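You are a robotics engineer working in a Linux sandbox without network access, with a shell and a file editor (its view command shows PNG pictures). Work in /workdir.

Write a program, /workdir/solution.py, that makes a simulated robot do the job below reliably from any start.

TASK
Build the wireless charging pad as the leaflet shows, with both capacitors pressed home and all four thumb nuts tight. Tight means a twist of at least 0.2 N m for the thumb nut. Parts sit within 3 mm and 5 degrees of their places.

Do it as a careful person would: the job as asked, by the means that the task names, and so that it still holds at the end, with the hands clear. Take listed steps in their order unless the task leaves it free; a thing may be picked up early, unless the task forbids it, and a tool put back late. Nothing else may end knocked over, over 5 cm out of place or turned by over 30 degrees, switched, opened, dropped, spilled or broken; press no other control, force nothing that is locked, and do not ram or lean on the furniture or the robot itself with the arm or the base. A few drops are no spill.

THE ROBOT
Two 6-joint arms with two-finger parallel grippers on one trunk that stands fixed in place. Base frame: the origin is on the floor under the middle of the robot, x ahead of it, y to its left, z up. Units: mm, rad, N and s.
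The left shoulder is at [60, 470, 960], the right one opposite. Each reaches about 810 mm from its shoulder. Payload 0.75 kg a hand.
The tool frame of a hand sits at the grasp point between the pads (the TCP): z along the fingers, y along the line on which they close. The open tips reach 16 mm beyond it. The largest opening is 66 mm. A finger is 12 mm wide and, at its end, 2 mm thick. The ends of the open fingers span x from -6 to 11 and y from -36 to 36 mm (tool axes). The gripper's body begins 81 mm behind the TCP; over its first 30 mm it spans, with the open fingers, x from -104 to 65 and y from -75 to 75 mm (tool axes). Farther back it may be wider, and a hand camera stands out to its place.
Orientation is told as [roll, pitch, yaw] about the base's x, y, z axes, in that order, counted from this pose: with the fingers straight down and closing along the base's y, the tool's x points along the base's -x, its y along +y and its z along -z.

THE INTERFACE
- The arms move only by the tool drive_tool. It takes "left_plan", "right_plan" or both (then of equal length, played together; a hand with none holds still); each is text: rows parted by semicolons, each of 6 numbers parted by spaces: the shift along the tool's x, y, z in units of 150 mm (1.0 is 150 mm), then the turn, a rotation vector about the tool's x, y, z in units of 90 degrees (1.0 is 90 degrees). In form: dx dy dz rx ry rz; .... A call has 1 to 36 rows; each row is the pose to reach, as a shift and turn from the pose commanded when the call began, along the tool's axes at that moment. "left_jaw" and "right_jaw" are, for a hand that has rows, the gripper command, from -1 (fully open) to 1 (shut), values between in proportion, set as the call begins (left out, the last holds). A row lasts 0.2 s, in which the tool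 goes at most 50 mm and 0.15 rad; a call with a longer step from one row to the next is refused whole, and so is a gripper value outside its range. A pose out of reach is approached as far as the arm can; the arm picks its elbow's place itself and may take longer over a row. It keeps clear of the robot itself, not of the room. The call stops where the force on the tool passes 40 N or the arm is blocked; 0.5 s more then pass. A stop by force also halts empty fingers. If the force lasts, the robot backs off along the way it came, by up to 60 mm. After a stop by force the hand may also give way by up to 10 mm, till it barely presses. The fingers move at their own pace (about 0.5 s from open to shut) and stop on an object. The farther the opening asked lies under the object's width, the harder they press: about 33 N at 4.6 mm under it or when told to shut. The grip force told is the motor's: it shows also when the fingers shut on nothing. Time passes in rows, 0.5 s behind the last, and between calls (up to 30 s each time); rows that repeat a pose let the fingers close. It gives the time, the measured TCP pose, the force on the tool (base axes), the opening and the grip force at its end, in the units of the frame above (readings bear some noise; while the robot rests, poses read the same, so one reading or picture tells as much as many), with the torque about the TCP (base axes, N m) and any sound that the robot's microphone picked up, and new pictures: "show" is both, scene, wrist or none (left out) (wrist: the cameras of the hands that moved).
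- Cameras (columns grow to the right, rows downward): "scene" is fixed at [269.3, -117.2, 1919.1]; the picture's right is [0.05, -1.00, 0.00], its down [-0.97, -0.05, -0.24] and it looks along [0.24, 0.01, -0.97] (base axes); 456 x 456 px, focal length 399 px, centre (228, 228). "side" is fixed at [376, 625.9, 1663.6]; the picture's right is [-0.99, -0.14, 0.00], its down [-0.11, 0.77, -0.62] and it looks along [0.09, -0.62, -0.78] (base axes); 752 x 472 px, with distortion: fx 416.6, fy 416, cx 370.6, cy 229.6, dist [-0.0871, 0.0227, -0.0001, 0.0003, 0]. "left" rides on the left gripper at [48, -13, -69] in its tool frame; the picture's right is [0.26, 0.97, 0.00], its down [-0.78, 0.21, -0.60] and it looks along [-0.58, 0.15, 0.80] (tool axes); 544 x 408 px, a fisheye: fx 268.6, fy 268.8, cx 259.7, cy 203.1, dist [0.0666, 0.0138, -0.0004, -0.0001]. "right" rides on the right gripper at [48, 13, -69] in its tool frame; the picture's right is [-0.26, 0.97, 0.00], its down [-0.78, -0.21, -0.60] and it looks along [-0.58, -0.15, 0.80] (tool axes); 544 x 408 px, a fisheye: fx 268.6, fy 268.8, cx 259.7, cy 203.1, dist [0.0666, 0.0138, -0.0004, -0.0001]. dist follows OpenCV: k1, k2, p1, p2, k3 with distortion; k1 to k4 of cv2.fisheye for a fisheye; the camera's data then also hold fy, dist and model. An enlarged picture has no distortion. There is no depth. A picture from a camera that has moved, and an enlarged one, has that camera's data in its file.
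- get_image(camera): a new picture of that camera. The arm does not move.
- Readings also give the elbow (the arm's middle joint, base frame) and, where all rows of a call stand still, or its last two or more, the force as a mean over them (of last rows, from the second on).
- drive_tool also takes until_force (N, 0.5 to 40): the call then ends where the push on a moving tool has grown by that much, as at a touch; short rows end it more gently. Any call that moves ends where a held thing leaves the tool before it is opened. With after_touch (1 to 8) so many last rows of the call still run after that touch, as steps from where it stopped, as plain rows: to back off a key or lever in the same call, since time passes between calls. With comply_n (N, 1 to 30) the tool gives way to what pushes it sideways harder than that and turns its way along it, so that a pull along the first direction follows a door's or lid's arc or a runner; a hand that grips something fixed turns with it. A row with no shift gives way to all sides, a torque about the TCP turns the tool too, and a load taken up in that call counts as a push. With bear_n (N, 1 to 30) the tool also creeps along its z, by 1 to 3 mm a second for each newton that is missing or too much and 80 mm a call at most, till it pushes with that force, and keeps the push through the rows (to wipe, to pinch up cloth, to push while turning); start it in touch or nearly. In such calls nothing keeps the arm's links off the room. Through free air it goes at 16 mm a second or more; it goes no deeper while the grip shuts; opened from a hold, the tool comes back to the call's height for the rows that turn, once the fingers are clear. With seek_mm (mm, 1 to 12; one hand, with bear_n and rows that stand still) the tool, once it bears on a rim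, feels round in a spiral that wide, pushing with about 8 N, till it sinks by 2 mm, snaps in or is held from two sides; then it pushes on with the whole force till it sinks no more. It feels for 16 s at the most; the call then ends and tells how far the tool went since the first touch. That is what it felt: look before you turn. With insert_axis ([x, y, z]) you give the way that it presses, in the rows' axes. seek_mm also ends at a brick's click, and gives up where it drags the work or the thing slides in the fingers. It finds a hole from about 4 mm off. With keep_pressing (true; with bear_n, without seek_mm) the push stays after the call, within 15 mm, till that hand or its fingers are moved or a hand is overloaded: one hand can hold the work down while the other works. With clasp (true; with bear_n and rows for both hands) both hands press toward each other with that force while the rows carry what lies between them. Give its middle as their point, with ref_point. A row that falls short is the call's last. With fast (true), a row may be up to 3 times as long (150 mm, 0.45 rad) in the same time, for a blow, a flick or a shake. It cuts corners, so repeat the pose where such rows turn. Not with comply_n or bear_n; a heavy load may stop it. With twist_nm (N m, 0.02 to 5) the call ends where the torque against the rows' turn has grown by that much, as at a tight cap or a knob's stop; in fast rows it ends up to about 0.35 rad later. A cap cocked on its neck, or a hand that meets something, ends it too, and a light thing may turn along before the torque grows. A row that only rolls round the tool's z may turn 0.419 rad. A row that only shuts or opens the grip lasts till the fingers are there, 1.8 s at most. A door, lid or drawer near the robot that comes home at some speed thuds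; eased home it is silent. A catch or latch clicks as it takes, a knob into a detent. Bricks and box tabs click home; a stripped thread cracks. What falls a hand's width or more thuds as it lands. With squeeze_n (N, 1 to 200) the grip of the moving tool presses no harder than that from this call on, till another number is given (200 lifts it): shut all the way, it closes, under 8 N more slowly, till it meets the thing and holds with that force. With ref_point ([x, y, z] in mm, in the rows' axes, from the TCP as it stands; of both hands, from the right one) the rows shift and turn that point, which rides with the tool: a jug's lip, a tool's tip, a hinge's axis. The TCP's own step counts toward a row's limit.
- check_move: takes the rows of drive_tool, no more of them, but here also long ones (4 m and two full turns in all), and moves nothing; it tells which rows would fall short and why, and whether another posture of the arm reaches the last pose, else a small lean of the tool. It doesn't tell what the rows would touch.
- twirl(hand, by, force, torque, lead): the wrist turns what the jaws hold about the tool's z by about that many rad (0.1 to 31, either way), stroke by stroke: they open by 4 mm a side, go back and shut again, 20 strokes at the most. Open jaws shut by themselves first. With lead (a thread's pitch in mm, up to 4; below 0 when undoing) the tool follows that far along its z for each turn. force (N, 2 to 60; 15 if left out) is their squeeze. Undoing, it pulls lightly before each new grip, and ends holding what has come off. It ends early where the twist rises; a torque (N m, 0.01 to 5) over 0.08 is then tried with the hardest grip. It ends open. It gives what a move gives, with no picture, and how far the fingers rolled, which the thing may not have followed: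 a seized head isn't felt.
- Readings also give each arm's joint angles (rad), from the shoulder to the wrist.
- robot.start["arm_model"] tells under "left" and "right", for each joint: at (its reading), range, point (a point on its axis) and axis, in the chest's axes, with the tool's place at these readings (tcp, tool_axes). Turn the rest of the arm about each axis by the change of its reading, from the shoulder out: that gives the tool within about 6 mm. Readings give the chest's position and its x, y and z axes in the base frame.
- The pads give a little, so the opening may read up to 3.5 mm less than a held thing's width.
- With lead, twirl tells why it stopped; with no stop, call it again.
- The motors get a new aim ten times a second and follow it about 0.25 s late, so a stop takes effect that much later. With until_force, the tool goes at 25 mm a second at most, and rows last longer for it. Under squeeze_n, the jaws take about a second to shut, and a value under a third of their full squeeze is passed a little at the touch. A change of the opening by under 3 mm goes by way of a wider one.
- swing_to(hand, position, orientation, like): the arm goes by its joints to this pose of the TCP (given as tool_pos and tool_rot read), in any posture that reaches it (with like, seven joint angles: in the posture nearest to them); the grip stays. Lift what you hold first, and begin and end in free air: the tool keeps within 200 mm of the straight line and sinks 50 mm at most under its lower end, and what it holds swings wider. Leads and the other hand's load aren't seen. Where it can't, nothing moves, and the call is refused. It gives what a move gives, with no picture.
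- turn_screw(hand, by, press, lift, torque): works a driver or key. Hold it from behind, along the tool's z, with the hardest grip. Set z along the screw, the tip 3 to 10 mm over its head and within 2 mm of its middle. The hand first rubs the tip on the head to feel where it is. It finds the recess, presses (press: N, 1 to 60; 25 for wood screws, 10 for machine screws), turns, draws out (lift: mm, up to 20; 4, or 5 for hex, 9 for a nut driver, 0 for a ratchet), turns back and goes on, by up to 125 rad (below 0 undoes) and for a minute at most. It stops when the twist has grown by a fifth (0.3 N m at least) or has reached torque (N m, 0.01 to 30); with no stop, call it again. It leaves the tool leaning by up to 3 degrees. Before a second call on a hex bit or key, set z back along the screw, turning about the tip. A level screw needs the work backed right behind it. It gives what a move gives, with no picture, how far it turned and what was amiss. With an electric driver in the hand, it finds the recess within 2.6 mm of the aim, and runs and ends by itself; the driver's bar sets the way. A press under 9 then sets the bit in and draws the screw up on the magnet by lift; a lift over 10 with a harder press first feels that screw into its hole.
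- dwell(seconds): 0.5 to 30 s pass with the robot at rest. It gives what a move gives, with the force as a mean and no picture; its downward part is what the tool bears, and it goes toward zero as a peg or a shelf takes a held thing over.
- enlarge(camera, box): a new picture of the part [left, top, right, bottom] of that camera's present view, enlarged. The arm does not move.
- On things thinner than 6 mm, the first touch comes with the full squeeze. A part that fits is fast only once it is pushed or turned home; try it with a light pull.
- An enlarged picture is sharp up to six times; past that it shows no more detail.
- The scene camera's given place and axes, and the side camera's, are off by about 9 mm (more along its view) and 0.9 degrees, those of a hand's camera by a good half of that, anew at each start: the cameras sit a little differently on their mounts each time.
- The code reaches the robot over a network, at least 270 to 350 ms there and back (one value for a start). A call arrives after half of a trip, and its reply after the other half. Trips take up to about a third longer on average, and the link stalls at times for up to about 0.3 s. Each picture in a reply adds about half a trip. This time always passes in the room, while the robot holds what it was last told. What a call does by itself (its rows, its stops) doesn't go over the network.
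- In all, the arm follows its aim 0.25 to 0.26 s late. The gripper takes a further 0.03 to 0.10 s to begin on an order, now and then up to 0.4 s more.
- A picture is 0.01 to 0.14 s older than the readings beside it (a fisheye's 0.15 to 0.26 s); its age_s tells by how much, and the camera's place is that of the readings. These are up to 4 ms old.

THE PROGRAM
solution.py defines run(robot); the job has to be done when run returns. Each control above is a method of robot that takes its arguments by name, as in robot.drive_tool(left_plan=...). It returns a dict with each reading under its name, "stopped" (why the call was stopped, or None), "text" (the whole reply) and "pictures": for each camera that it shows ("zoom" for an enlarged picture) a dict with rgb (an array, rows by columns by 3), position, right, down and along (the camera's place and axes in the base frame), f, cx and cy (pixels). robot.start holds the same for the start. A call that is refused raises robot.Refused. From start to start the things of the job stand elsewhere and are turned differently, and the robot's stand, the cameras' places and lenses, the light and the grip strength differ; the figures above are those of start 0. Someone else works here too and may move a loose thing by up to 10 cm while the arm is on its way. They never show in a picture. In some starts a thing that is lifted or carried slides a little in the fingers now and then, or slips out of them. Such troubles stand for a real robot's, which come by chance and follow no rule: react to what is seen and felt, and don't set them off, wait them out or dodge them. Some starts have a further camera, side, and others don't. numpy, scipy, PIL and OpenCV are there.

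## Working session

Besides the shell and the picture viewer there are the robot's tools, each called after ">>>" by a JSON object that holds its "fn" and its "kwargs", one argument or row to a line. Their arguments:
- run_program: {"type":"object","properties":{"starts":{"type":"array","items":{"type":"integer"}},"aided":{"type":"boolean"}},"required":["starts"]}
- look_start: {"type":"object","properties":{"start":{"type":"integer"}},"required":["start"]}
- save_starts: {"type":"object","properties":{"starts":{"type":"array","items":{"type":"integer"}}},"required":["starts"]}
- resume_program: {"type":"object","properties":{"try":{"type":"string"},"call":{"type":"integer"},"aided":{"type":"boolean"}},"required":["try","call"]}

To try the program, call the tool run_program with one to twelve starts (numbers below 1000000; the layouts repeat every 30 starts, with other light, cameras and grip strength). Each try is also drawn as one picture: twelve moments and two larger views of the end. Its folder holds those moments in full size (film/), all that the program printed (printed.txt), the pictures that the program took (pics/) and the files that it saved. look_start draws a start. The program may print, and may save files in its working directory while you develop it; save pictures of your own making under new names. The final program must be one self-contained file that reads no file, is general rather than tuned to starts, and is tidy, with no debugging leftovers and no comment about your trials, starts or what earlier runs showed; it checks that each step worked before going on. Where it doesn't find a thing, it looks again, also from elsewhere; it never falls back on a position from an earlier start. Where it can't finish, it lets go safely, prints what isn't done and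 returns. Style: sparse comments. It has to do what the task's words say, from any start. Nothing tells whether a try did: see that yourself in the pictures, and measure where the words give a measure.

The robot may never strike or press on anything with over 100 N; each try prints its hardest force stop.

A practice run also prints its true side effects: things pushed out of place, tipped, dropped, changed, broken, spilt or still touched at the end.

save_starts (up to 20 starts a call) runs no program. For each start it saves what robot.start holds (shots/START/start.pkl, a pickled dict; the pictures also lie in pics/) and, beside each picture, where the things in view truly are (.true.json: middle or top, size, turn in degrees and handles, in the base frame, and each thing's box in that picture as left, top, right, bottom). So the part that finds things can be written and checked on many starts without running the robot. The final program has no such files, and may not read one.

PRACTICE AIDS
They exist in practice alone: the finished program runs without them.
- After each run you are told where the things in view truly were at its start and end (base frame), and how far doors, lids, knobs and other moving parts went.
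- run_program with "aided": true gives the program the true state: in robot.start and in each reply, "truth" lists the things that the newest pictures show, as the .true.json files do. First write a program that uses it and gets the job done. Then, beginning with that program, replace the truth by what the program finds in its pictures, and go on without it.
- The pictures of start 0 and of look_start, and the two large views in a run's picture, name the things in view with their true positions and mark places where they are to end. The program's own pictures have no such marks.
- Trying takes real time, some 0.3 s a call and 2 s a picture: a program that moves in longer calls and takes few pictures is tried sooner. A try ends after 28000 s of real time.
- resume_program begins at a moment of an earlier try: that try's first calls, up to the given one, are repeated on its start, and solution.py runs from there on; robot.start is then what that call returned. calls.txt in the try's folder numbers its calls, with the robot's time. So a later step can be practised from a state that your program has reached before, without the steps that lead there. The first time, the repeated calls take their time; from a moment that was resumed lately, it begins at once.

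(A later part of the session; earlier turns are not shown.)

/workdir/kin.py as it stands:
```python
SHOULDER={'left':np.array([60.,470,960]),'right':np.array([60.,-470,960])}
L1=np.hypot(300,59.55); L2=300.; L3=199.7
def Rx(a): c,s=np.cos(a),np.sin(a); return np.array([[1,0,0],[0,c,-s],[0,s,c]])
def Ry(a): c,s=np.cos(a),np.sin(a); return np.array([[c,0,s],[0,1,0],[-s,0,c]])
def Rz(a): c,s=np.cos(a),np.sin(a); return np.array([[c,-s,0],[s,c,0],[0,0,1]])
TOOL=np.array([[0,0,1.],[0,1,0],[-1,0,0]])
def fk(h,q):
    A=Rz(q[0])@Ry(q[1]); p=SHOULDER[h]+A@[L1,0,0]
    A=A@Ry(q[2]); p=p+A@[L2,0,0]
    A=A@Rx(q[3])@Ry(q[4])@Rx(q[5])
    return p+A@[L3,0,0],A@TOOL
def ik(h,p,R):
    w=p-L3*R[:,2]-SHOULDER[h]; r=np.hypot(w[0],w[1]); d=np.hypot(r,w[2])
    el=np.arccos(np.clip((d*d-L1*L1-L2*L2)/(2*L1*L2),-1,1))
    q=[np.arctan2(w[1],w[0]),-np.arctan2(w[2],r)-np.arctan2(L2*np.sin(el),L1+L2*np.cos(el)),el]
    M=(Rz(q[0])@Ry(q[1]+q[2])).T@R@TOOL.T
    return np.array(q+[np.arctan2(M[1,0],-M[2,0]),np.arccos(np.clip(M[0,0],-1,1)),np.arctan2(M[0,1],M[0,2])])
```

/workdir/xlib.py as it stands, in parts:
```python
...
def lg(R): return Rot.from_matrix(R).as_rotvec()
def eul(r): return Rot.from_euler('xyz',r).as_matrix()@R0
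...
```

```bash
cd /workdir; python3 -c "import matplotlib" ; cat > t.py <<'E'
import pickle,numpy as np
np.set_printoptions(precision=1,suppress=True,linewidth=200,formatter={'float':lambda v:'%6.1f'%v})
rec=pickle.load(open('runs/005_start1/rec.pkl','rb'))
rec2=pickle.load(open('runs/005_start2/rec.pkl','rb'))
q0=rec[0]['left'][0]; q1=rec2[0]['right'][0]
for i,(r,r2) in enumerate(zip(rec,rec2)):
    c,m,F,M=r['left']; c2,m2,_,_=r2['right']
    print(i,'%5.1f'%((c-q0)[5]*1e3),'D' if r['hold']<0 else ' ',(m-q0)*1e3,'e',(m-c)*1e3,'R e',(m2-c2)*1e3)
E
python3 t.py
```

```text
0   0.0   [  -2.0    9.4    3.9   -0.6   -1.3   -1.8] e [  -2.0    9.4    3.9   -0.6   -1.3   -1.8] R e [   4.3    8.8   -1.6   -0.4    4.7   -0.5]
1   0.0   [  -1.8    8.9    5.4   -0.6   -2.4   -1.6] e [  -1.8    8.9    5.4   -0.6   -2.4   -1.6] R e [   4.3    8.7   -0.6   -0.4    3.9   -0.5]
2   4.0   [  -1.7    9.4    4.3    4.5    2.5   -2.0] e [  -4.1    7.0    8.3    0.5   -1.5   -6.0] R e [   1.1    7.3    3.0   -2.2    1.4   -3.2]
3   8.0   [  -1.2   13.0    3.5    4.2    6.7   -0.5] e [  -6.0    8.2   11.5   -3.8   -1.3   -8.5] R e [  -1.9    4.6    7.7   -6.2   -2.1   -3.8]
4  12.0   [   1.7   12.1    4.6    8.7    5.5   10.1] e [  -5.5    4.9   16.6   -3.3   -6.5   -1.9] R e [  -3.4    4.2   12.4   -1.6    0.4   -5.3]
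5  16.0   [   4.2   20.7   -2.7   15.6   19.5    9.8] e [  -5.4   11.1   13.3   -0.4    3.5   -6.2] R e [  -5.7    6.3   15.1   -5.6   -1.9   -5.2]
6  20.0   [   8.0   20.5   -4.6   15.7   21.4   13.7] e [  -4.0    8.5   15.4   -4.3    1.4   -6.3] R e [  -3.5    6.2   17.5   -7.0   -0.7    2.5]
7  24.0   [  10.6   23.8  -10.4   19.3   30.8   26.4] e [  -3.8    9.4   13.6   -4.7    6.8    2.4] R e [  -3.4    5.4   21.2   -6.5   -4.0    1.3]
8  28.0   [  13.0   22.1   -7.2   19.4   25.3   28.7] e [  -3.8    5.3   20.8   -8.6   -2.7    0.7] R e [  -3.0    7.7   16.7   -7.1   -1.3    0.9]
9  32.0   [  12.8   26.7  -15.4   32.9   33.1   27.0] e [  -6.4    7.5   16.6    0.9    1.1   -5.0] R e [  -3.9    6.2   17.9   -5.6    0.5   -2.6]
10  36.0   [  14.5   27.6  -16.3   33.0   33.0   28.7] e [  -7.1    6.0   19.7   -3.0   -3.0   -7.3] R e [  -5.5    4.4   23.3   -5.2   -7.4   -6.5]
11  40.0   [  18.5   32.2  -24.8   36.2   39.8   32.1] e [  -5.5    8.2   15.2   -3.8   -0.2   -7.9] R e [  -4.4    8.7   15.5   -6.5    0.2    0.3]
12  36.0   [  19.1   32.7  -25.7   36.3   40.1   32.6] e [  -2.5   11.1   10.3    0.3    4.1   -3.4] R e [  -1.8   11.5   10.2   -2.5    5.1    4.5]
13  32.0   [  19.7   33.6  -27.7   31.0   38.3   32.6] e [   0.5   14.4    4.3   -1.0    6.3    0.6] R e [   0.8   13.0    7.1   -0.9    4.3    5.5]
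14  28.0   [  19.6   33.8  -27.7   26.9   31.1   33.3] e [   2.8   17.0    0.3   -1.1    3.1    5.3] R e [   2.7   15.4    2.4    2.8    2.1    2.9]
15  24.0   [  18.9   33.8  -26.9   26.9   30.4   30.7] e [   4.5   19.4   -2.9    2.9    6.4    6.7] R e [   4.5   18.1   -1.7    6.6    6.0    2.4]
16  20.0   [  18.0   33.5  -21.7   22.4   23.6   21.8] e [   6.0   21.5   -1.7    2.4    3.6    1.8] R e [   6.7   21.0   -1.1   -2.5    5.1    6.1]
17  16.0   [  13.5   33.8  -20.5   19.2   20.1   18.2] e [   3.9   24.2   -4.5    3.2    4.1    2.2] R e [   6.5   22.8   -0.1    1.4    2.8    7.3]
18  12.0   [  12.5   34.5  -18.5   16.0   19.4   18.0] e [   5.3   27.3   -6.5    4.0    7.4    6.0] R e [   4.9   25.6   -1.2    0.8    3.5    5.1]
19   8.0   [  11.0   33.3  -15.5   11.4   17.5    9.8] e [   6.2   28.5   -7.5    3.4    9.5    1.8] R e [   4.9   27.2   -4.3    4.7    5.4    7.7]
20   4.0   [   9.6   33.3   -1.8    6.1    3.7    7.8] e [   7.2   30.9    2.2    2.1   -0.3    3.8] R e [   7.3   29.1   -4.2   -1.4    5.8    6.7]
21   0.0   [   4.5   34.2   -3.3    5.9    6.4    4.7] e [   4.5   34.2   -3.3    5.9    6.4    4.7] R e [   4.7   31.4   -5.8    3.5    9.5    5.3]
22  -4.0   [   2.5   32.7   -1.1    0.6    5.4    2.4] e [   4.9   35.1   -5.1    4.6    9.4    6.4] R e [   6.3   29.8    1.0   -0.1    1.5    8.6]
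23  -8.0   [   1.7   29.2   10.9   -6.9   -9.4   -5.2] e [   6.5   34.0    2.9    1.1   -1.4    2.8] R e [   4.4   29.1    1.8    3.8   -0.3    6.4]
24 -12.0   [  -1.7   27.3   14.9   -7.0  -11.5   -8.5] e [   5.5   34.5    2.9    5.0    0.5    3.5] R e [   5.8   29.5    1.6   -2.4    1.6    2.6]
25 -16.0   [  -3.2   22.7   20.1  -13.2  -15.4  -10.0] e [   6.4   32.3    4.1    2.8    0.6    6.0] R e [   5.0   30.3    0.5    1.6    2.3    5.4]
26 -20.0   [  -6.5   21.1   24.6  -14.4  -18.4  -12.9] e [   5.5   33.1    4.6    5.6    1.6    7.1] R e [   6.6   28.6    3.0   -0.8   -3.4    7.5]
27 -24.0   [  -6.5   18.3   29.4  -26.0  -25.3  -18.1] e [   7.9   32.7    5.4   -2.0   -1.3    5.9] R e [   5.6   31.4   -2.7    4.0    5.8    6.6]
28 -28.0   [ -10.6   17.6   30.7  -26.1  -25.9  -22.1] e [   6.2   34.4    2.7    1.9    2.1    5.9] R e [   8.1   31.5    0.8   -0.6   -2.9    5.7]
29 -32.0   [ -12.1   16.6   32.8  -31.1  -32.4  -22.8] e [   7.1   35.8    0.8    0.9   -0.4    9.2] R e [   6.7   31.0   -0.0    3.3    0.7    5.9]
30 -36.0   [ -14.0   15.3   36.2  -35.5  -35.1  -30.2] e [   7.6   36.9    0.2    0.5    0.9    5.8] R e [   4.4   26.0    5.7    1.8   -1.1    3.7]
31 -40.0   [ -19.8   14.4   36.8  -36.7  -35.0  -35.7] e [   4.2   38.4   -3.2    3.3    5.0    4.3] R e [   6.2   27.9    4.1   -1.8   -3.7    5.7]
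32   0.0   [  -3.9   13.8   20.3   -3.5   -4.2   -2.8] e [  -3.9   13.8   20.3   -3.5   -4.2   -2.8] R e [  -5.1    6.6   19.8   -3.1   -3.5   -6.9]
33  40.0   [  21.4   31.2  -20.3   34.3   35.3   33.3] e [  -2.6    7.2   19.7   -5.7   -4.7   -6.7] R e [  -6.5    4.8   22.6   -0.3   -6.8   -7.4]
34  40.0 D [  21.8   30.8  -20.4   34.3   33.7   33.7] e [  -2.2    6.8   19.6   -5.7   -6.3   -6.3] R e [  -6.0    5.5   20.7   -0.3   -5.7   -6.8]
35  40.0 D [  21.6   32.4  -23.5   34.3   35.3   33.5] e [  -2.4    8.4   16.5   -5.7   -4.7   -6.5] R e [  -5.6    5.2   20.9   -0.3   -6.5   -6.4]
36  40.0 D [  21.9   32.8  -24.6   34.3   35.9   33.8] e [  -2.1    8.8   15.4   -5.7   -4.1   -6.2] R e [  -6.4    5.9   19.4    1.8   -5.7   -9.0]
37   0.0   [   2.6   32.1   -0.1    4.0    1.2    4.4] e [   2.6   32.1   -0.1    4.0    1.2    4.4] R e [   4.3   30.3   -5.2    3.5    7.0    2.0]
38   0.0 D [   2.6   32.3    1.7    0.8    1.1    5.4] e [   2.6   32.3    1.7    0.8    1.1    5.4] R e [   3.9   29.6   -3.8    3.5    6.2    1.6]
39   0.0 D [   2.5   31.5    2.8    0.8    0.8    5.3] e [   2.5   31.5    2.8    0.8    0.8    5.3] R e [   3.7   29.0   -2.8    3.4    5.9    1.4]
40 -40.0   [ -19.5    8.3   43.8  -39.6  -39.0  -31.3] e [   4.5   32.3    3.8    0.4    1.0    8.7] R e [   4.5   30.2    0.7    2.4    1.7    4.0]
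41 -40.0 D [ -19.8    7.4   45.3  -40.7  -39.8  -33.2] e [   4.2   31.4    5.3   -0.7    0.2    6.8] R e [   4.6   27.6    3.0    0.3    0.8    4.0]
42 -40.0 D [ -20.0    6.4   46.0  -40.7  -39.5  -33.3] e [   4.0   30.4    6.0   -0.7    0.5    6.7] R e [   4.4   26.9    3.7    0.3    0.8    4.8]
43   0.0   [  -2.1    6.1   18.9   -6.4   -1.3   -4.1] e [  -2.1    6.1   18.9   -6.4   -1.3   -4.1] R e [  -4.0    3.4   21.9   -3.0   -3.4   -2.8]
44  30.0   [  12.4   24.1   -9.8   28.6   24.2   20.5] e [  -5.6    6.1   20.2   -1.4   -5.8   -9.5] R e [  -3.9    5.7   20.1   -4.8   -1.8   -2.5]
45 -20.0   [ -11.7   21.7   20.8  -14.6  -13.3  -18.1] e [   0.3   33.7    0.8    5.4    6.7    1.9] R e [   3.5   32.2   -2.4    4.3    4.5    1.0]
46  15.0   [   4.6   18.6    4.4    9.2   15.3    9.0] e [  -4.4    9.6   19.4   -5.8    0.3   -6.0] R e [  -5.5   10.0   16.4   -2.5   -0.2   -5.3]
47 -10.0   [  -1.3   19.6   11.9   -8.6   -5.8   -2.6] e [   4.7   25.6    1.9    1.4    4.2    7.4] R e [   4.7   24.1    0.9    4.8    1.8    3.9]
48  10.0   [   1.2   19.2   11.7    3.8    6.2    5.1] e [  -4.8   13.2   21.7   -6.2   -3.8   -4.9] R e [  -4.7   12.9   15.8   -3.2    0.4   -4.4]
49   0.0   [   1.3   18.0   10.1   -1.2    2.8    4.7] e [   1.3   18.0   10.1   -1.2    2.8    4.7] R e [   2.6   18.2    6.1    6.9    0.9   -0.2]
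50  30.0   [  13.8   26.5  -13.1   26.7   30.9   27.6] e [  -4.2    8.5   16.9   -3.3    0.9   -2.4] R e [  -5.4    6.0   17.8   -1.6   -1.8   -5.2]
51   0.0   [   2.4   27.0    2.7    7.2    0.6    2.2] e [   2.4   27.0    2.7    7.2    0.6    2.2] R e [   6.9   25.1   -1.8    1.6    4.7    9.2]
52  30.0   [  13.8   25.9   -8.8   29.8   28.3   26.7] e [  -4.2    7.9   21.2   -0.2   -1.7   -3.3] R e [  -6.3    6.4   20.0   -3.9   -2.4   -7.2]
53   0.0   [   7.4   25.9    5.2   -1.1   -0.2    9.7] e [   7.4   25.9    5.2   -1.1   -0.2    9.7] R e [   6.2   25.0   -0.8    1.5    1.9    2.6]
54 -30.0   [ -14.9   19.3   25.5  -23.8  -25.4  -25.2] e [   3.1   37.3   -4.5    6.2    4.6    4.8] R e [   5.0   28.5    0.7    2.4    1.3    2.9]
55   0.0   [  -6.0   18.1   13.9   -1.6   -1.0   -5.5] e [  -6.0   18.1   13.9   -1.6   -1.0   -5.5] R e [  -4.5   10.1   20.5   -1.1   -2.7   -7.0]
56 -30.0   [ -13.2   16.4   28.9  -27.0  -26.1  -28.4] e [   4.8   34.4   -1.1    3.0    3.9    1.6] R e [   6.3   27.9   -0.2    1.4    2.9    9.5]
57   0.0   [  -4.0   14.0   17.0   -1.6    0.9   -5.4] e [  -4.0   14.0   17.0   -1.6    0.9   -5.4] R e [  -5.2    8.7   19.5   -3.2   -2.2   -6.8]
58  20.6   [   1.4   12.7   -0.8  -20.7   11.4   11.4] e [  -5.4   24.2   22.1    3.4   -4.2   -9.2] R e [  -7.0    4.8   16.1   -0.9   -4.5    5.1]
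59   2.1   [  14.4   12.4    8.8  -16.3   20.2    7.9] e [  -3.5   35.8   -2.7   -0.0    2.1    5.9] R e [   5.3   23.2   18.3    2.6    1.0   -8.7]
60   7.5   [  12.8   11.5   24.0   18.5   10.1    7.4] e [   7.0   17.3   -0.9   -5.6    0.8   -0.1] R e [  -7.0   22.8   14.3    0.3    1.8    0.4]
61  -8.9   [   4.8   25.6   26.7   -6.8    1.5   -2.1] e [   5.5    6.1    5.0    0.3   -2.1    6.8] R e [  -1.9   25.2    2.4   -1.9   -0.1   -5.7]
62 -22.1   [ -13.4   25.9   27.8  -15.8   11.5  -15.7] e [   7.4    9.3   13.4   -2.7   -7.3    6.4] R e [   3.3   29.3    2.1    2.9   -0.2    3.2]
63   8.6   [ -11.1   20.8   -0.3    3.8  -10.4    4.7] e [  -6.3   35.9   20.2   -0.2   -0.3   -3.9] R e [   6.1    5.1    7.8    0.4   -2.0   -6.6]
64  24.8   [  -7.9   34.6   -2.3   -2.9    6.6   22.0] e [  -4.9   11.9   -2.3    0.8    0.6   -2.8] R e [  -6.0   29.4    2.9   -2.7   -0.6    3.3]
65  11.5   [  -7.8   34.2    8.9   19.4  -14.7   15.1] e [  -3.5   22.5   -1.6   -2.2    4.6    3.7] R e [  -4.6    4.9   21.3   -5.4   -4.3   -4.0]
66 -13.4   [ -13.5   33.8   31.8   19.5  -10.7   -9.5] e [   4.1   10.2   12.3    3.4   -9.7    3.9] R e [   1.9    9.4    7.5    3.3    2.6   -2.7]
67 -24.2   [ -16.3   34.5   26.2  -21.6    6.1  -20.8] e [   6.7   22.9   20.5    2.0   -4.8    3.4] R e [   3.3   29.3    0.8    0.5   -5.1    4.3]
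68 -12.9   [ -10.2   31.0   28.0   -0.5  -14.0  -12.0] e [  -2.4   34.5    4.7   -3.6   -1.9    1.0] R e [  -2.8   26.4   21.9   -5.5    0.4   -3.6]
69   6.3   [  12.5   29.9    6.4   -4.3   15.6    2.8] e [  -3.0   26.9   17.0    0.1   -0.3   -3.6] R e [  -6.9   18.2    4.4   -4.0   -3.1    5.5]
70  16.5   [   0.6   31.0   -7.9   15.1    0.3   13.1] e [   5.3   10.5   14.9   -1.0    4.5   -3.4] R e [   5.6   19.9   18.0   -1.0    0.3   -6.8]
71  -3.5   [  19.3   14.1   25.5  -18.3   -8.2    3.9] e [  -2.9   32.8    7.2    3.8   -2.3    7.4] R e [  -4.7    3.7    5.9   -0.8   -4.8    0.9]
72 -15.9   [  19.9   12.6   11.6   21.3   -7.2   -9.6] e [   0.9   12.1   19.4   -3.5    2.0    6.3] R e [  -3.9   16.0   10.2   -8.1   -3.3    5.9]
73 -16.6   [  20.2   12.6   -0.5   10.3    9.4  -13.8] e [   2.2   25.3   17.5    1.8   -1.4    2.9] R e [   7.4   10.3   15.2   -1.4    8.2    8.8]
74  13.6   [   8.0   12.4   27.0    2.7  -25.3   12.1] e [   6.9   32.9    2.9   -0.8   -0.6   -1.5] R e [  -5.2   26.6   18.6    2.2   -0.8    1.4]
75  12.2   [   7.9   12.4   28.5  -18.1   -4.4   13.4] e [   4.0    7.3    5.4    3.3   -4.4    1.2] R e [   3.7   28.8   18.1   -1.4    2.4   -2.4]
76 -18.6   [  13.3   14.0   27.8   11.5   16.8  -12.8] e [  -5.3   15.4    7.2   -1.8   -3.9    5.8] R e [   7.9   27.2    3.4   -2.0   -6.2    8.5]
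77  14.5   [  14.1   14.5   26.7   -1.4    0.8   11.5] e [   5.4   23.6   16.2    0.6    0.4   -3.0] R e [   4.3    5.2   20.5   -4.5    2.1   -2.8]Traceback (most recent call last):
  File "<string>", line 1, in <module>
    import matplotlib
ModuleNotFoundError: No module named 'matplotlib'
```

```bash
cd /workdir; cat > t.py <<'E'
import pickle,numpy as np
np.set_printoptions(precision=1,suppress=True,linewidth=250,formatter={'float':lambda v:'%3.0f'%v})
for j in range(6):
  print('joint',j)
  for h in ('left','right'):
    for s in (1,2,3):
        rec=pickle.load(open(f'runs/005_start{s}/rec.pkl','rb'))
        print(h[0],s,np.array([(r[h][1]-r[h][0])[j]*1e3 for r in rec[:58]]))
E
python3 t.py
```

```text
joint 0
l 1 [ -2  -2  -4  -6  -6  -5  -4  -4  -4  -6  -7  -5  -3   1   3   5   6   4   5   6   7   4   5   6   5   6   5   8   6   7   8   4  -4  -3  -2  -2  -2   3   3   2   4   4   4  -2  -6   0  -4   5  -5   1  -4   2  -4   7   3  -6   5  -4]
l 2 [ -3  -2  -3  -5  -5  -3  -4  -2  -4  -5  -3  -4  -2   1   3   3   4   4   2   2   5   4   2   3   4   3   5   4   5   5   3   3  -0  -0   0   0   0   2   2   2   2   2   2  -2  -2   4  -4   7  -4   1  -3   3  -2   4   4  -1   2  -2]
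l 3 [ -4  -4  -6  -6  -4  -6  -5  -6  -4  -6  -7  -6  -4  -1   1   4   6   5   4   6   4   6   3   5   7   4   5   7   5   7   6   8  -3  -5  -5  -4  -4   5   4   4   5   4   4  -4  -4   3  -3   5  -4   3  -6   6  -3   7   5  -3   7  -4]
r 1 [  3   4   1  -2  -3  -3  -5  -6  -6  -6  -6  -4  -2   1   3   5   3   6   6   4   6   3   5   6   3   5   5   4   4   7   6   5  -3  -2  -3  -3  -2   2   2   1   4   4   3  -3  -6   5  -2   5  -3   2  -6   4  -4   5   3  -5   5  -6]
r 2 [  4   4   1  -2  -3  -6  -3  -3  -3  -4  -5  -4  -2   1   3   5   7   6   5   5   7   5   6   4   6   5   7   6   8   7   4   6  -5  -7  -6  -6  -6   4   4   4   4   5   4  -4  -4   3  -5   5  -5   3  -5   7  -6   6   5  -5   6  -5]
r 3 [  5   5   2   1  -1  -4  -6  -3  -4  -6  -6  -7  -5  -2   0   1   4   7   6   5   6   5   5   4   5   7   2   5   3   4   5   5  -6  -6  -6  -6  -5   5   5   5   4   4   4  -7  -7   6  -4   5  -4   3  -6   6  -6   4   2  -6   6  -6]
joint 1
l 1 [  9   9   7   8   5  11   9   9   5   8   6   8  11  14  17  19  22  24  27  28  31  34  35  34  34  32  33  33  34  36  37  38  14   7   7   8   9  32  32  31  32  31  30   6   6  34  10  26  13  18   8  27   8  26  37  18  34  14]
l 2 [ 12  13   9   8   9   6   6   5   9   6   4   9  13  16  19  22  24  26  28  32  32  35  37  32  34  36  37  39  33  35  34  34   9   9   8   9  10  36  33  33  31  30  29   4   8  38  15  31  17  25   5  25   9  28  37  16  32  12]
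l 3 [  7   8   5  11  10   8   6   9   9   7   5   7   9  12  15  17  20  22  24  26  29  31  33  35  35  38  35  34  37  32  35  35  10   6   7   8   7  32  31  31  40  33  32   8   7  32  10  26  14  21   8  26   9  27  38  18  35  17]
r 1 [  8   7   8   6   6   5   8  10   8   6   6   7  10  13  15  18  20  23  24  26  27  28  31  32  32  33  29  29  29  28  29  30   5   3   4   4   5  28  27  26  28  27  27   4   1  29   6  22  11  16   8  27   8  26  33  15  32  12]
r 2 [  9   9   7   5   4   6   6   5   8   6   4   9  11  13  15  18  21  23  26  27  29  31  30  29  29  30  29  31  31  31  26  28   7   5   6   5   6  30  30  29  30  28  27   3   6  32  10  24  13  18   6  25   6  25  28  10  28   9]
r 3 [  4   4   4   6   5   7   5   4   4   6   4   6   9  12  15  18  19  22  24  27  29  30  28  26  27  28  30  29  31  28  29  31   7   7   8   8   9  32  28  27  30  29  28   8   7  29   9  24  11  18   9  28  10  29  29  10  29  10]
joint 2
l 1 [  4   5   8  11  17  13  15  14  21  17  20  15  10   4   0  -3  -2  -5  -7  -7   2  -3  -5   3   3   4   5   5   3   1   0  -3  20  20  20  16  15  -0   2   3   4   5   6  19  20   1  19   2  22  10  17   3  21   5  -4  14  -1  17]
l 2 [  0  -1   4   8  11  17  22  21  16  19  23  16   9   3  -1  -4  -5   1  -2   4   3  -0  -2   4   2  -3  -4  -7   1  -3  -1   0  21  18  17  16  15  -5   1   2   3   4   5  24  18  -9  21  -6  18   5  24  -2  15  -4  -4  24   2  16]
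l 3 [  9   7  13  15  17  18  22  15  15  17  20  20  17  11   6   3  -2  -4   1   5   2  -2  -5  -3  -0  -3   1   3  -3   5  -1   1  26  21  19  17  19   1   3   4  -5   3   4  20  22   3  16  -3  17   7  17   3  17   2  -3  22  -1  23]
r 1 [  1   3   6  10  14  18  13  13  16  15  19  18  13   9   6   3   6  -0  -1   3   4   1   3   0   0  -3   3   2   2   4   3   2  17  22  20  19  18   4   6   6   4   4   5  20  20  -2  22  -4  14   3  16  -1  11  -5  -5  17   0  15]
r 2 [ -2  -1   3   8  12  15  18  21  17  18  23  16  10   7   2  -2  -1  -0  -1  -4  -4  -6   1   2   2   0   3  -3   1  -0   6   4  20  23  21  21  19  -5  -4  -3   1   3   4  22  20  -2  16   1  16   6  18  -2  20  -1   1  21  -0  19]
r 3 [  5   6  11  16  19  17  20  21  21  21  23  19  14   9   5  -1  -3   1  -2  -7  -4  -3   1   2   3   1  -3   1  -2   2   1  -1  20  17  13  13  13  -2   2   3  -3  -1  -1  18  20   1  15   2  15   4  15  -2  18  -3   0  16  -4  18]
joint 3
l 1 [ -1  -1   1  -4  -3  -0  -4  -5  -9   1  -3  -4   0  -1  -1   3   2   3   4   3   2   6   5   1   5   3   6  -2   2   1   0   3  -4  -6  -6  -6  -6   4   1   1   0  -1  -1  -6  -1   5  -6   1  -6  -1  -3   7  -0  -1   6  -2   3  -2]
l 2 [  2   2  -2  -4  -0  -4  -4  -7  -2  -3  -7  -4   0   0  -1   3   4   3   7  10   0   4   8   1   5   9   1   5  -1   3   7   0  -3  -6  -6  -6  -6   3   1   1   4   4   4  -3  -6   1  -1  -1  -2   6  -1   6  -1   4   6  -4   6  -6]
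l 3 [ -1  -1  -5  -4  -6  -0  -4  -5  -9  -0  -4  -2   2   2   1   5  -2   2   2   1   4   4   6   1  -4   4   4  -2   2   5  -1  -1  -7  -4  -4  -4  -4   4   4   4   3   4   4  -3  -5   4  -7   7  -7   1  -1   3  -3   1   1  -4   4  -2]
r 1 [ -2  -2  -2  -4  -3  -1  -3  -1  -5  -3  -3  -6  -2   1   5  -1   3  -3   1   4  -2   3  -1   1   5   1   6  -0   4  -2   2  -2  -4  -6  -4  -4  -4   1  -1  -1   0   0   0  -5  -2   3  -6   1  -3   2  -2   5  -4   5   3  -4   0  -2]
r 2 [ -0  -0  -2  -6  -2  -6  -7  -7  -7  -6  -5  -7  -3  -1   3   7  -3   1   1   5  -1   4  -0   4  -2   2  -1   4  -1   3   2  -2  -3  -0  -0  -0   2   3   3   3   2   0   0  -3  -5   4  -3   5  -3   7  -2   2  -4   1   2  -1   1  -3]
r 3 [ -0  -0  -4  -3  -7  -1  -1  -5  -7  -1  -5  -1   3   1   5   3   7   2   1   5  -0   5   3   4   6   3   6  -0   3   3   4   4  -3  -1   1   1   1   5   2   2   2   0   0  -1  -2  -1  -3   3  -5   5  -5   4  -7   3   8  -3   2  -3]
joint 4
l 1 [ -1  -2  -1  -1  -6   3   1   7  -3   1  -3  -0   4   6   3   6   4   4   7  10  -0   6   9  -1   0   1   2  -1   2  -0   1   5  -4  -5  -6  -5  -4   1   1   1   1   0   1  -1  -6   7   0   4  -4   3   1   1  -2  -0   5  -1   4   1]
l 2 [  4   6   1  -5   2  -2  -4  -5   2  -1  -5   1   5   6   3   7   6   1   5  -3  -3   1   4  -4  -1   4   6  10  -0   4   4   3  -4  -1  -3  -2  -2   7   2   2  -1  -1  -2  -7   2  11  -6   9  -3   5  -7   6   2   6   7  -8  -1   0]
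l 3 [ -5  -3  -6   2  -2  -1  -5   4   2  -1  -7  -4  -2  -5   0   4   7   8   1  -5  -0   4   7   4   1   7  -0  -2   5  -5   8   1  -8  -6  -5  -4  -7   2   1   0   8   1   1  -2  -3  -2   2   4  -4   4  -1  -3   0  -1   4  -6   3  -7]
r 1 [  6   5  -2  -6  -4  -6  -0  -2  -4  -0  -6  -5  -1   1   0   1  -0   5   7   1   2   3   1   5   6   9  -2  -1   2  -0   2   2  -3  -7  -7  -6  -5   4   4   4   0   1   1  -7  -4   9  -6   9  -1   4  -2   8   2   9   7  -7   2  -4]
r 2 [  5   4   1  -2   0  -2  -1  -4  -1   1  -7   0   5   4   2   6   5   3   4   5   6  10   2  -0   2   2  -3   6  -3   1  -1  -4  -3  -7  -6  -6  -6   7   6   6   2   1   1  -3  -2   4  -0   2   0   1  -2   5  -2   2   1  -3   3  -2]
r 3 [ -2  -3  -8  -3  -4  -1  -4  -4  -7  -4  -6  -3   2   2   6   5   6   3   6  10   4   6  -0  -1  -0   6   5   2   6  -1  -2   6  -4   1   5   3   3   4   2   2   6   5   5  -2  -7   2   2  -4  -1   2   3   5  -3   4   4   0   4  -2]
joint 5
l 1 [ -2  -2  -6  -8  -2  -6  -6   2   1  -5  -7  -8  -3   1   5   7   2   2   6   2   4   5   6   3   3   6   7   6   6   9   6   4  -3  -7  -6  -6  -6   4   5   5   9   7   7  -4 -10   2  -6   7  -5   5  -2   2  -3  10   5  -5   2  -5]
l 2 [ -8  -8  -8  -4  -5  -8  -2  -5  -7  -2  -2  -4   1   3   3   2   6   2   1   2   5   5   4   5   4   5   5   5   5   7   6  -1  -3  -4  -4  -4  -4   7   7   7   2   2   2  -5   1   6  -1   8  -8   2  -5   4  -5   5   2  -7   3  -4]
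l 3 [ -9  -9  -4  -7  -8  -7  -8  -4  -4  -5  -6  -9  -5  -1   3   7   7   5   9   7   5   1   4   8   8   8   3   6   9   3   7  10  -2  -7  -6  -6  -6   7   6   6  10   2   2  -7  -4   5  -2   1  -4   4  -7   8  -3   8   8  -6   6  -6]
r 1 [ 10  11   6   0  -3  -6  -0  -3  -7  -1  -3  -7  -3   3   5   6   5   9   8  -2   2   3   6   8   4   0   2   3   5   7   8   8  -1  -7  -8  -8  -7   7   6   6   7   4   4  -1  -5   4  -5   3  -7   2 -10   2  -3   5   1  -4   6  -5]
r 2 [ -1  -1  -3  -4  -5  -5   3   1   1  -3  -7   0   5   5   3   2   6   7   5   8   7   5   9   6   3   5   7   7   6   6   4   6  -7  -7  -7  -6  -9   2   2   1   4   4   5  -3  -2   1  -5   4  -4  -0  -5   9  -7   3   3  -7  10  -7]
r 3 [  3   5   1  -2  -1  -5 -10   4  -0  -6  -9  -5  -1   2   3   4   4   1   5   5   3   3   5   4   7   3   2   4   1   5   2   3  -7  -4  -6  -4  -4   2   3   3   6   6   7 -11  -4   9  -6   3  -1  -1  -6   3  -3   1   2  -5   3  -4]
```

```bash
cd /workdir; cat >> kin.py <<'E'
def jac(h,q):
    p,R=fk(h,q); J=np.zeros((6,6))
    for j in range(6):
        d=np.zeros(6); d[j]=1e-5; p2,R2=fk(h,q+d)
        J[:3,j]=(p2-p)/1e-5; J[3:,j]=lg(R2@R.T)/1e-5
    return J
E
cat > t.py <<'E'
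exec(open('xlib.py').read());exec(open('kin.py').read())
np.set_printoptions(precision=3,suppress=True,linewidth=200)
for h in ('left','right'):
  for s in (1,2,3):
    rec=pickle.load(open(f'runs/005_start{s}/rec.pkl','rb'))
    E=np.array([r[h][1]-r[h][0] for r in rec]); T=np.array([jac(h,r[h][1]).T@np.r_[np.array(r[h][2])/1000,r[h][3]] for r in rec])
    out=[]
    for j in range(6):
        k,b=np.polyfit(E[:,j],T[:,j],1); out.append('K%6.1f c%5.1f sd%.2f'%(k,-b/k*1e3,np.std(T[:,j]-k*E[:,j])))
    print(h,s,' | '.join(out))
E
python3 t.py
```

```text
left 1 K  30.8 c -0.1 sd0.25 | K  -9.1 c 35.0 sd0.66 | K 190.5 c  9.2 sd0.94 | K  25.7 c -0.7 sd0.13 | K-108.8 c -1.5 sd1.19 | K   9.7 c  0.3 sd0.04
left 2 K   3.7 c-13.6 sd0.23 | K -12.0 c 28.9 sd0.64 | K 189.3 c  9.1 sd0.86 | K  19.5 c -0.8 sd0.11 | K-122.6 c -1.3 sd1.21 | K  10.1 c  0.1 sd0.04
left 3 K  29.9 c -0.5 sd0.25 | K -12.1 c 34.8 sd0.64 | K 203.1 c  9.4 sd0.83 | K  29.1 c -0.7 sd0.15 | K-110.9 c -1.9 sd1.22 | K  11.8 c  0.8 sd0.04
right 1 K  20.2 c -2.9 sd0.20 | K  -1.2 c140.4 sd0.40 | K 185.2 c  8.7 sd0.75 | K  27.2 c -1.7 sd0.11 | K-115.1 c -0.8 sd0.82 | K  10.7 c -0.1 sd0.04
right 2 K  19.0 c -2.5 sd0.20 | K  -7.0 c 34.1 sd0.51 | K 179.8 c  9.3 sd0.66 | K  25.9 c -1.2 sd0.12 | K-101.0 c -1.3 sd1.01 | K  10.9 c  0.3 sd0.04
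right 3 K  24.7 c -0.0 sd0.20 | K  -6.3 c 44.2 sd0.52 | K 197.4 c  8.2 sd0.60 | K  31.0 c  0.1 sd0.12 | K-141.7 c  0.1 sd0.98 | K  11.2 c -0.9 sd0.04
```

```bash
cd /workdir; cat > t.py <<'E'
exec(open('xlib.py').read());exec(open('kin.py').read())
np.set_printoptions(precision=2,suppress=True,linewidth=200)
for h in ('left','right'):
    rec=sum([pickle.load(open(f'runs/005_start{s}/rec.pkl','rb')) for s in (1,2,3)],[])
    E=np.array([r[h][1]-r[h][0] for r in rec]); W=np.array([np.r_[r[h][2],r[h][3]] for r in rec])
    A=np.linalg.lstsq(np.c_[E,np.ones(len(E))],W,rcond=None)[0]
    print(A.T, (np.c_[E,np.ones(len(E))]@A-W).std(0))
    J=jac(h,rec[0][h][1]); J[:3]/=1000
    print('JT A\n',J.T@A.T[:,:6]); print('JvT A\n',J[:3].T@A.T[:3,:6]);print('JwT A\n',J[3:].T@A.T[3:,:6]); print(np.linalg.inv(J.T))
E
python3 t.py
```

```text
[[  63.62  239.67 -375.1    -2.84 -397.95   44.49   -1.08]
 [   4.78 -210.43  335.     29.27  365.52  -27.57    0.85]
 [  16.49 -115.35 -125.65    6.53  -38.72    4.1     2.96]
 [   3.41    1.22   -2.15    2.59   -0.75   -0.49    0.  ]
 [  -1.12    0.58   -1.7    -3.69   -0.29   -0.44    0.01]
 [  -1.95   -0.28    0.67   -6.59    0.86   -7.16    0.  ]] [1.08 1.   0.57 0.04 0.04 0.03]
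JT A
 [[ 20.74   3.39  -3.04   2.96   0.55  -2.37]
 [ -9.41  36.47  91.51  -2.7   53.63  -6.03]
 [-15.96 -59.67 180.31   3.62 168.72 -16.9 ]
 [ 12.58   1.99  -2.02   9.98  -0.69   4.04]
 [ -7.18 -62.69  97.41   3.43 107.08 -10.91]
 [  1.91   0.27  -0.67   6.53  -0.86   7.17]]
JvT A
 [[ 22.69   3.67  -3.71   9.55  -0.31   4.8 ]
 [-10.89  35.21  94.22  -1.74  54.35  -5.38]
 [-17.44 -60.93 183.01   4.58 169.44 -16.24]
 [  8.87   1.42  -1.4    3.74  -0.08   1.87]
 [ -8.66 -63.95 100.11   4.39 107.81 -10.26]
 [  0.     0.     0.     0.     0.     0.  ]]
JwT A
 [[-1.95 -0.28  0.67 -6.59  0.86 -7.16]
 [ 1.48  1.26 -2.71 -0.96 -0.72 -0.66]
 [ 1.48  1.26 -2.71 -0.96 -0.72 -0.66]
 [ 3.71  0.57 -0.61  6.24 -0.61  2.17]
 [ 1.48  1.26 -2.71 -0.96 -0.72 -0.65]
 [ 1.91  0.27 -0.67  6.53 -0.86  7.17]]
[[ 1.38  2.5  -4.29  0.02  1.79  1.38]
 [ 1.5  -2.3   3.94  0.02 -1.65  1.5 ]
 [-0.   -1.11 -1.59  0.    2.71 -0.  ]
 [-0.3   0.46 -0.79  0.77  1.   -0.54]
 [ 0.28  0.5  -0.85 -0.71  1.09  0.5 ]
 [ 0.   -0.    0.   -0.01 -0.   -0.99]]
[[  51.49  220.37 -293.05  -18.32 -268.49   23.1    -0.94]
 [ 118.66  171.37 -227.03   36.58 -197.22   33.28   -0.67]
 [  23.9  -126.22 -114.39   10.63  -20.04  -11.2     2.74]
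 [   1.06   -0.8    -0.16    3.08   -2.52   -0.32    0.01]
 [   5.17    1.02    0.57    3.36    4.03    1.73   -0.02]
 [  -1.64   -0.51    0.91   -6.94    0.26   -7.48   -0.  ]] [0.97 0.84 0.49 0.04 0.04 0.03]
JT A
 [[ 24.56  -2.03   3.22  10.35   6.02  -2.47]
 [-14.22  38.08  73.54  -4.43  34.55   3.92]
 [-40.04 -54.8  151.28  -4.93 117.73  -7.97]
 [ 15.43  -0.47   1.    14.28   2.98   5.96]
 [-19.4  -54.81  74.21  -0.97  71.12  -6.22]
 [  1.57   0.51  -0.92   6.87  -0.28   7.46]]
JvT A
 [[ 26.19  -1.52   2.31  17.29   5.76   5.01]
 [-17.6   36.78  73.    -5.13  29.83   2.37]
 [-43.42 -56.1  150.74  -5.63 113.01  -9.52]
 [ 11.05  -0.7    1.17   7.32   2.58   2.12]
 [-22.77 -56.11  73.67  -1.68  66.4   -7.79]
 [  0.     0.     0.     0.     0.     0.  ]]
JwT A
 [[-1.64 -0.51  0.91 -6.94  0.26 -7.48]
 [ 3.37  1.3   0.54  0.7   4.72  1.55]
 [ 3.37  1.3   0.54  0.7   4.72  1.55]
 [ 4.37  0.22 -0.17  6.96  0.4   3.84]
 [ 3.37  1.3   0.54  0.71  4.72  1.57]
 [ 1.57  0.51 -0.92  6.87 -0.28  7.46]]
[[-1.44  2.35 -3.74 -0.02  1.38 -1.43]
 [ 1.8   1.88 -2.99  0.03  1.11  1.78]
 [-0.   -1.36 -1.5   0.    2.85 -0.01]
 [-0.36 -0.38  0.59  0.84 -0.84 -0.7 ]
 [-0.29  0.47 -0.74  0.68  1.05 -0.57]
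 [ 0.01 -0.    0.   -0.02 -0.   -0.99]]
```

```bash
cd /workdir; cat > t.py <<'E'
exec(open('xlib.py').read());exec(open('kin.py').read())
np.set_printoptions(precision=2,suppress=True,linewidth=250)
def raw(h,r):
    j=np.array(r[h+'_joint angles'])[[0,1,3,4,5,6]]
    a=np.arctan2(300,59.55)
    return j*([-1,1,1,-1,1,-1] if h=='left' else [1,1,1,1,1,1])+[0,-a,a-np.pi/2,0,0,0]
for h in ('left','right'):
    E=[];W=[];D=[];P=[];O=[]
    for s in (1,2,3):
        rec=pickle.load(open(f'runs/005_start{s}/rec.pkl','rb')); L=pickle.load(open(f'runs/005_start{s}/log.pkl','rb'))[3:]
        for r,l in zip(rec,L):
            q=raw(h,l['r']); E.append(q-r[h][0]); W.append(np.r_[r[h][2],r[h][3]]); D.append(q-r[h][1])
            p,R=fk(h,q); P.append(p-l['r'][h+'_tool_pos']); O.append(lg(R@eul(l['r'][h+'_tool_rot']).T))
    E,W,D,P,O=map(np.array,(E,W,D,P,O))
    print(D.mean(0)*1e3,D.std(0)*1e3,P.mean(0),P.std(0),O.mean(0)*1e3,O.std(0)*1e3)
    for j in range(6): print(' '.join('%3.0f'%v for v in E[:58,j]*1e3))
    A=np.linalg.lstsq(np.c_[E,np.ones(len(E))],W,rcond=None)[0]
    print(A.T, (np.c_[E,np.ones(len(E))]@A-W).std(0))
    J=jac(h,rec[0][h][1]); J[:3]/=1000
    print('JT A\n',J.T@A.T[:,:6])
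E
python3 t.py
```

```text
[-0.17  0.23 -0.48 -0.03  1.02  0.87] [0.67 0.79 1.07 0.91 1.16 0.95] [-0.12 -0.01  0.03] [0.26 0.3  0.34] [ 0.47  0.6  -1.02] [1.07 1.09 1.04]
 -2  -2  -4  -7  -5  -6  -3  -3  -5  -7  -8  -5  -3  -0   2   5   6   4   5   6   7   4   6   7   5   7   5   7   7   7   8   3  -5  -3  -3  -3  -3   2   2   2   3   3   3  -3  -6  -0  -4   4  -4   2  -4   2  -4   7   4  -5   4  -5
 10  10   8   7   5  10  10  10   7   8   5   9  11  15  17  20  22  24  27  29  32  33  35  34  34  32  32  33  36  36  37  39  15   7   7   7   9  33  33  31  32  30  30   6   8  32  10  26  13  19   9  27   9  27  37  19  33  13
  4   4   8  12  16  14  15  15  19  16  20  14   8   4   0  -4  -3  -5  -5  -8   2  -2  -6   3   2   3   5   4   2   1  -1  -5  19  21  19  17  17  -2   2   4   4   6   6  18  18   1  19   2  21   9  16   2  20   4  -4  14   0  16
  0   0   1  -3  -3  -2  -6  -5  -7  -1  -3  -5  -1  -1  -0   4   3   3   4   4   1   5   4   1   5   2   6  -0   2   1  -1   3  -3  -5  -5  -5  -5   3   2   2   2   0   0  -5   0   4  -6   1  -7   0  -4   7   0   0   6  -2   2  -2
  0   0   0  -1  -5   3   3   6  -2   1  -3   2   6   7   4   6   3   5   6  10   1   5   9  -1   2   0   1   0   4  -1   3   7  -3  -5  -5  -5  -5   2   0   0   0   0   0   0  -4   6   3   5  -5   5   2   2   0   2   4   0   4   2
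 -2  -2  -6 -10  -1  -4  -4   2  -0  -4  -8  -7  -3   1   5   9   3   3   7   3   5   5   8   5   5   7   8   7   7  11   6   3  -3  -7  -5  -5  -5   7   5   5   9   9   9  -3  -9   4  -4   8  -5   5  -0   4  -2  11   6  -5   2  -5
[[  65.16  240.93 -363.7     7.59 -391.85   44.     -1.05]
 [   2.11 -211.89  321.71   18.63  361.27  -28.05    0.85]
 [  12.2  -115.88 -125.67    4.68  -41.37   11.05    2.97]
 [   3.13    1.3    -2.24    2.5    -0.78   -0.47    0.  ]
 [  -1.24    0.55   -1.76   -3.84   -0.36   -0.24    0.01]
 [  -1.97   -0.38    0.6    -6.06    0.72   -7.2     0.01]] [1.09 1.04 0.58 0.04 0.04 0.03]
JT A
 [[ 20.3    3.51  -4.61   3.11   0.34  -2.68]
 [ -7.78  36.59  90.22  -2.94  54.35  -9.24]
 [-15.88 -60.2  175.4   -0.37 167.53 -18.71]
 [ 12.31   2.18  -2.61   9.7   -0.65   3.85]
 [ -8.04 -63.    93.88   0.3  105.55 -10.72]
 [  1.94   0.38  -0.6    6.01  -0.72   7.2 ]]
[-0.06  0.36 -0.48 -0.09  1.12 -0.67] [0.69 0.76 1.   0.86 1.07 1.05] [-0.05 -0.09 -0.02] [0.28 0.27 0.31] [-0.67  0.74  0.66] [0.86 1.14 1.09]
  4   4   1  -1  -3  -4  -4  -7  -6  -6  -7  -4  -2   1   3   5   3   5   6   3   5   3   5   6   3   5   6   4   6   6   6   4  -3  -2  -2  -2  -2   3   3   3   4   4   4  -3  -5   4  -1   5  -3   3  -5   3  -5   4   3  -4   5  -6
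  8   8   7   5   6   5   9   9   9   6   7   9  11  13  16  18  21  23  25  28  26  29  31  31  33  33  29  29  30  29  29  31   7   3   5   5   5  29  27  27  29  27  27   5   3  31   8  23  11  17   9  27   9  27  35  15  32  14
  1   1   6  10  14  17  14  11  15  15  19  16  12   8   4   4   5   1  -3   2   5   1   2  -0  -1  -3   3   1   2   4   3   3  16  21  20  20  18   2   6   6   4   4   6  18  18  -2  21  -4  14   2  15  -1  10  -6  -7  18  -0  13
 -3  -3  -2  -5  -2  -2  -4  -1  -5  -4  -3  -5  -1   1   5  -0   3  -2   2   6  -1   3  -1   1   5  -0   4  -0   4  -1   3  -2  -5  -5  -3  -3  -3   2  -2  -2   2   0   0  -3  -2   4  -5   1  -3   0  -2   5  -4   5   4  -3   0  -2
  7   7  -2  -6  -5  -3  -0   1  -1  -0  -4  -5  -1   2   4   3   1   5   9   1   2   6   3   7   7   9  -1   2   2   3   2   2  -1  -5  -5  -5  -5   7   4   4   2  -0  -0  -3  -3  10  -4  10  -1   6  -0   7   5  11   9  -5   4  -1
 10  10   6  -0  -4  -6  -0  -2  -6  -3  -5  -8  -4  -0   4   5   4   6   7  -3  -1   3   5   6   3  -0   2   2   5   5   6   6  -1  -8  -8  -8  -8   5   5   5   4   4   3  -2  -4   4  -5   4  -7   3 -11   1  -3   3  -0  -4   5  -6
[[  72.47  219.92 -283.71  -10.81 -269.05   23.11   -0.91]
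 [ 135.57  171.61 -222.56   34.91 -197.86   32.06   -0.63]
 [  30.63 -125.19 -108.57   12.3   -20.5    -7.18    2.68]
 [   0.89   -0.8    -0.25    2.7    -2.42   -0.27    0.01]
 [   5.08    1.13    0.28    3.41    3.87    1.29   -0.03]
 [  -1.57   -0.7     0.69   -7.11    0.27   -7.82   -0.  ]] [0.99 0.83 0.5  0.04 0.04 0.03]
JT A
 [[ 24.55  -2.36   2.44   7.6    6.38  -3.26]
 [-18.79  37.93  70.15  -5.2   34.49   1.87]
 [-50.64 -54.76 146.49  -6.71 118.    -9.19]
 [ 15.19  -0.34   0.45  13.     2.96   5.69]
 [-24.79 -54.49  72.23  -1.69  71.13  -6.44]
 [  1.54   0.7   -0.69   7.08  -0.28   7.81]]
```

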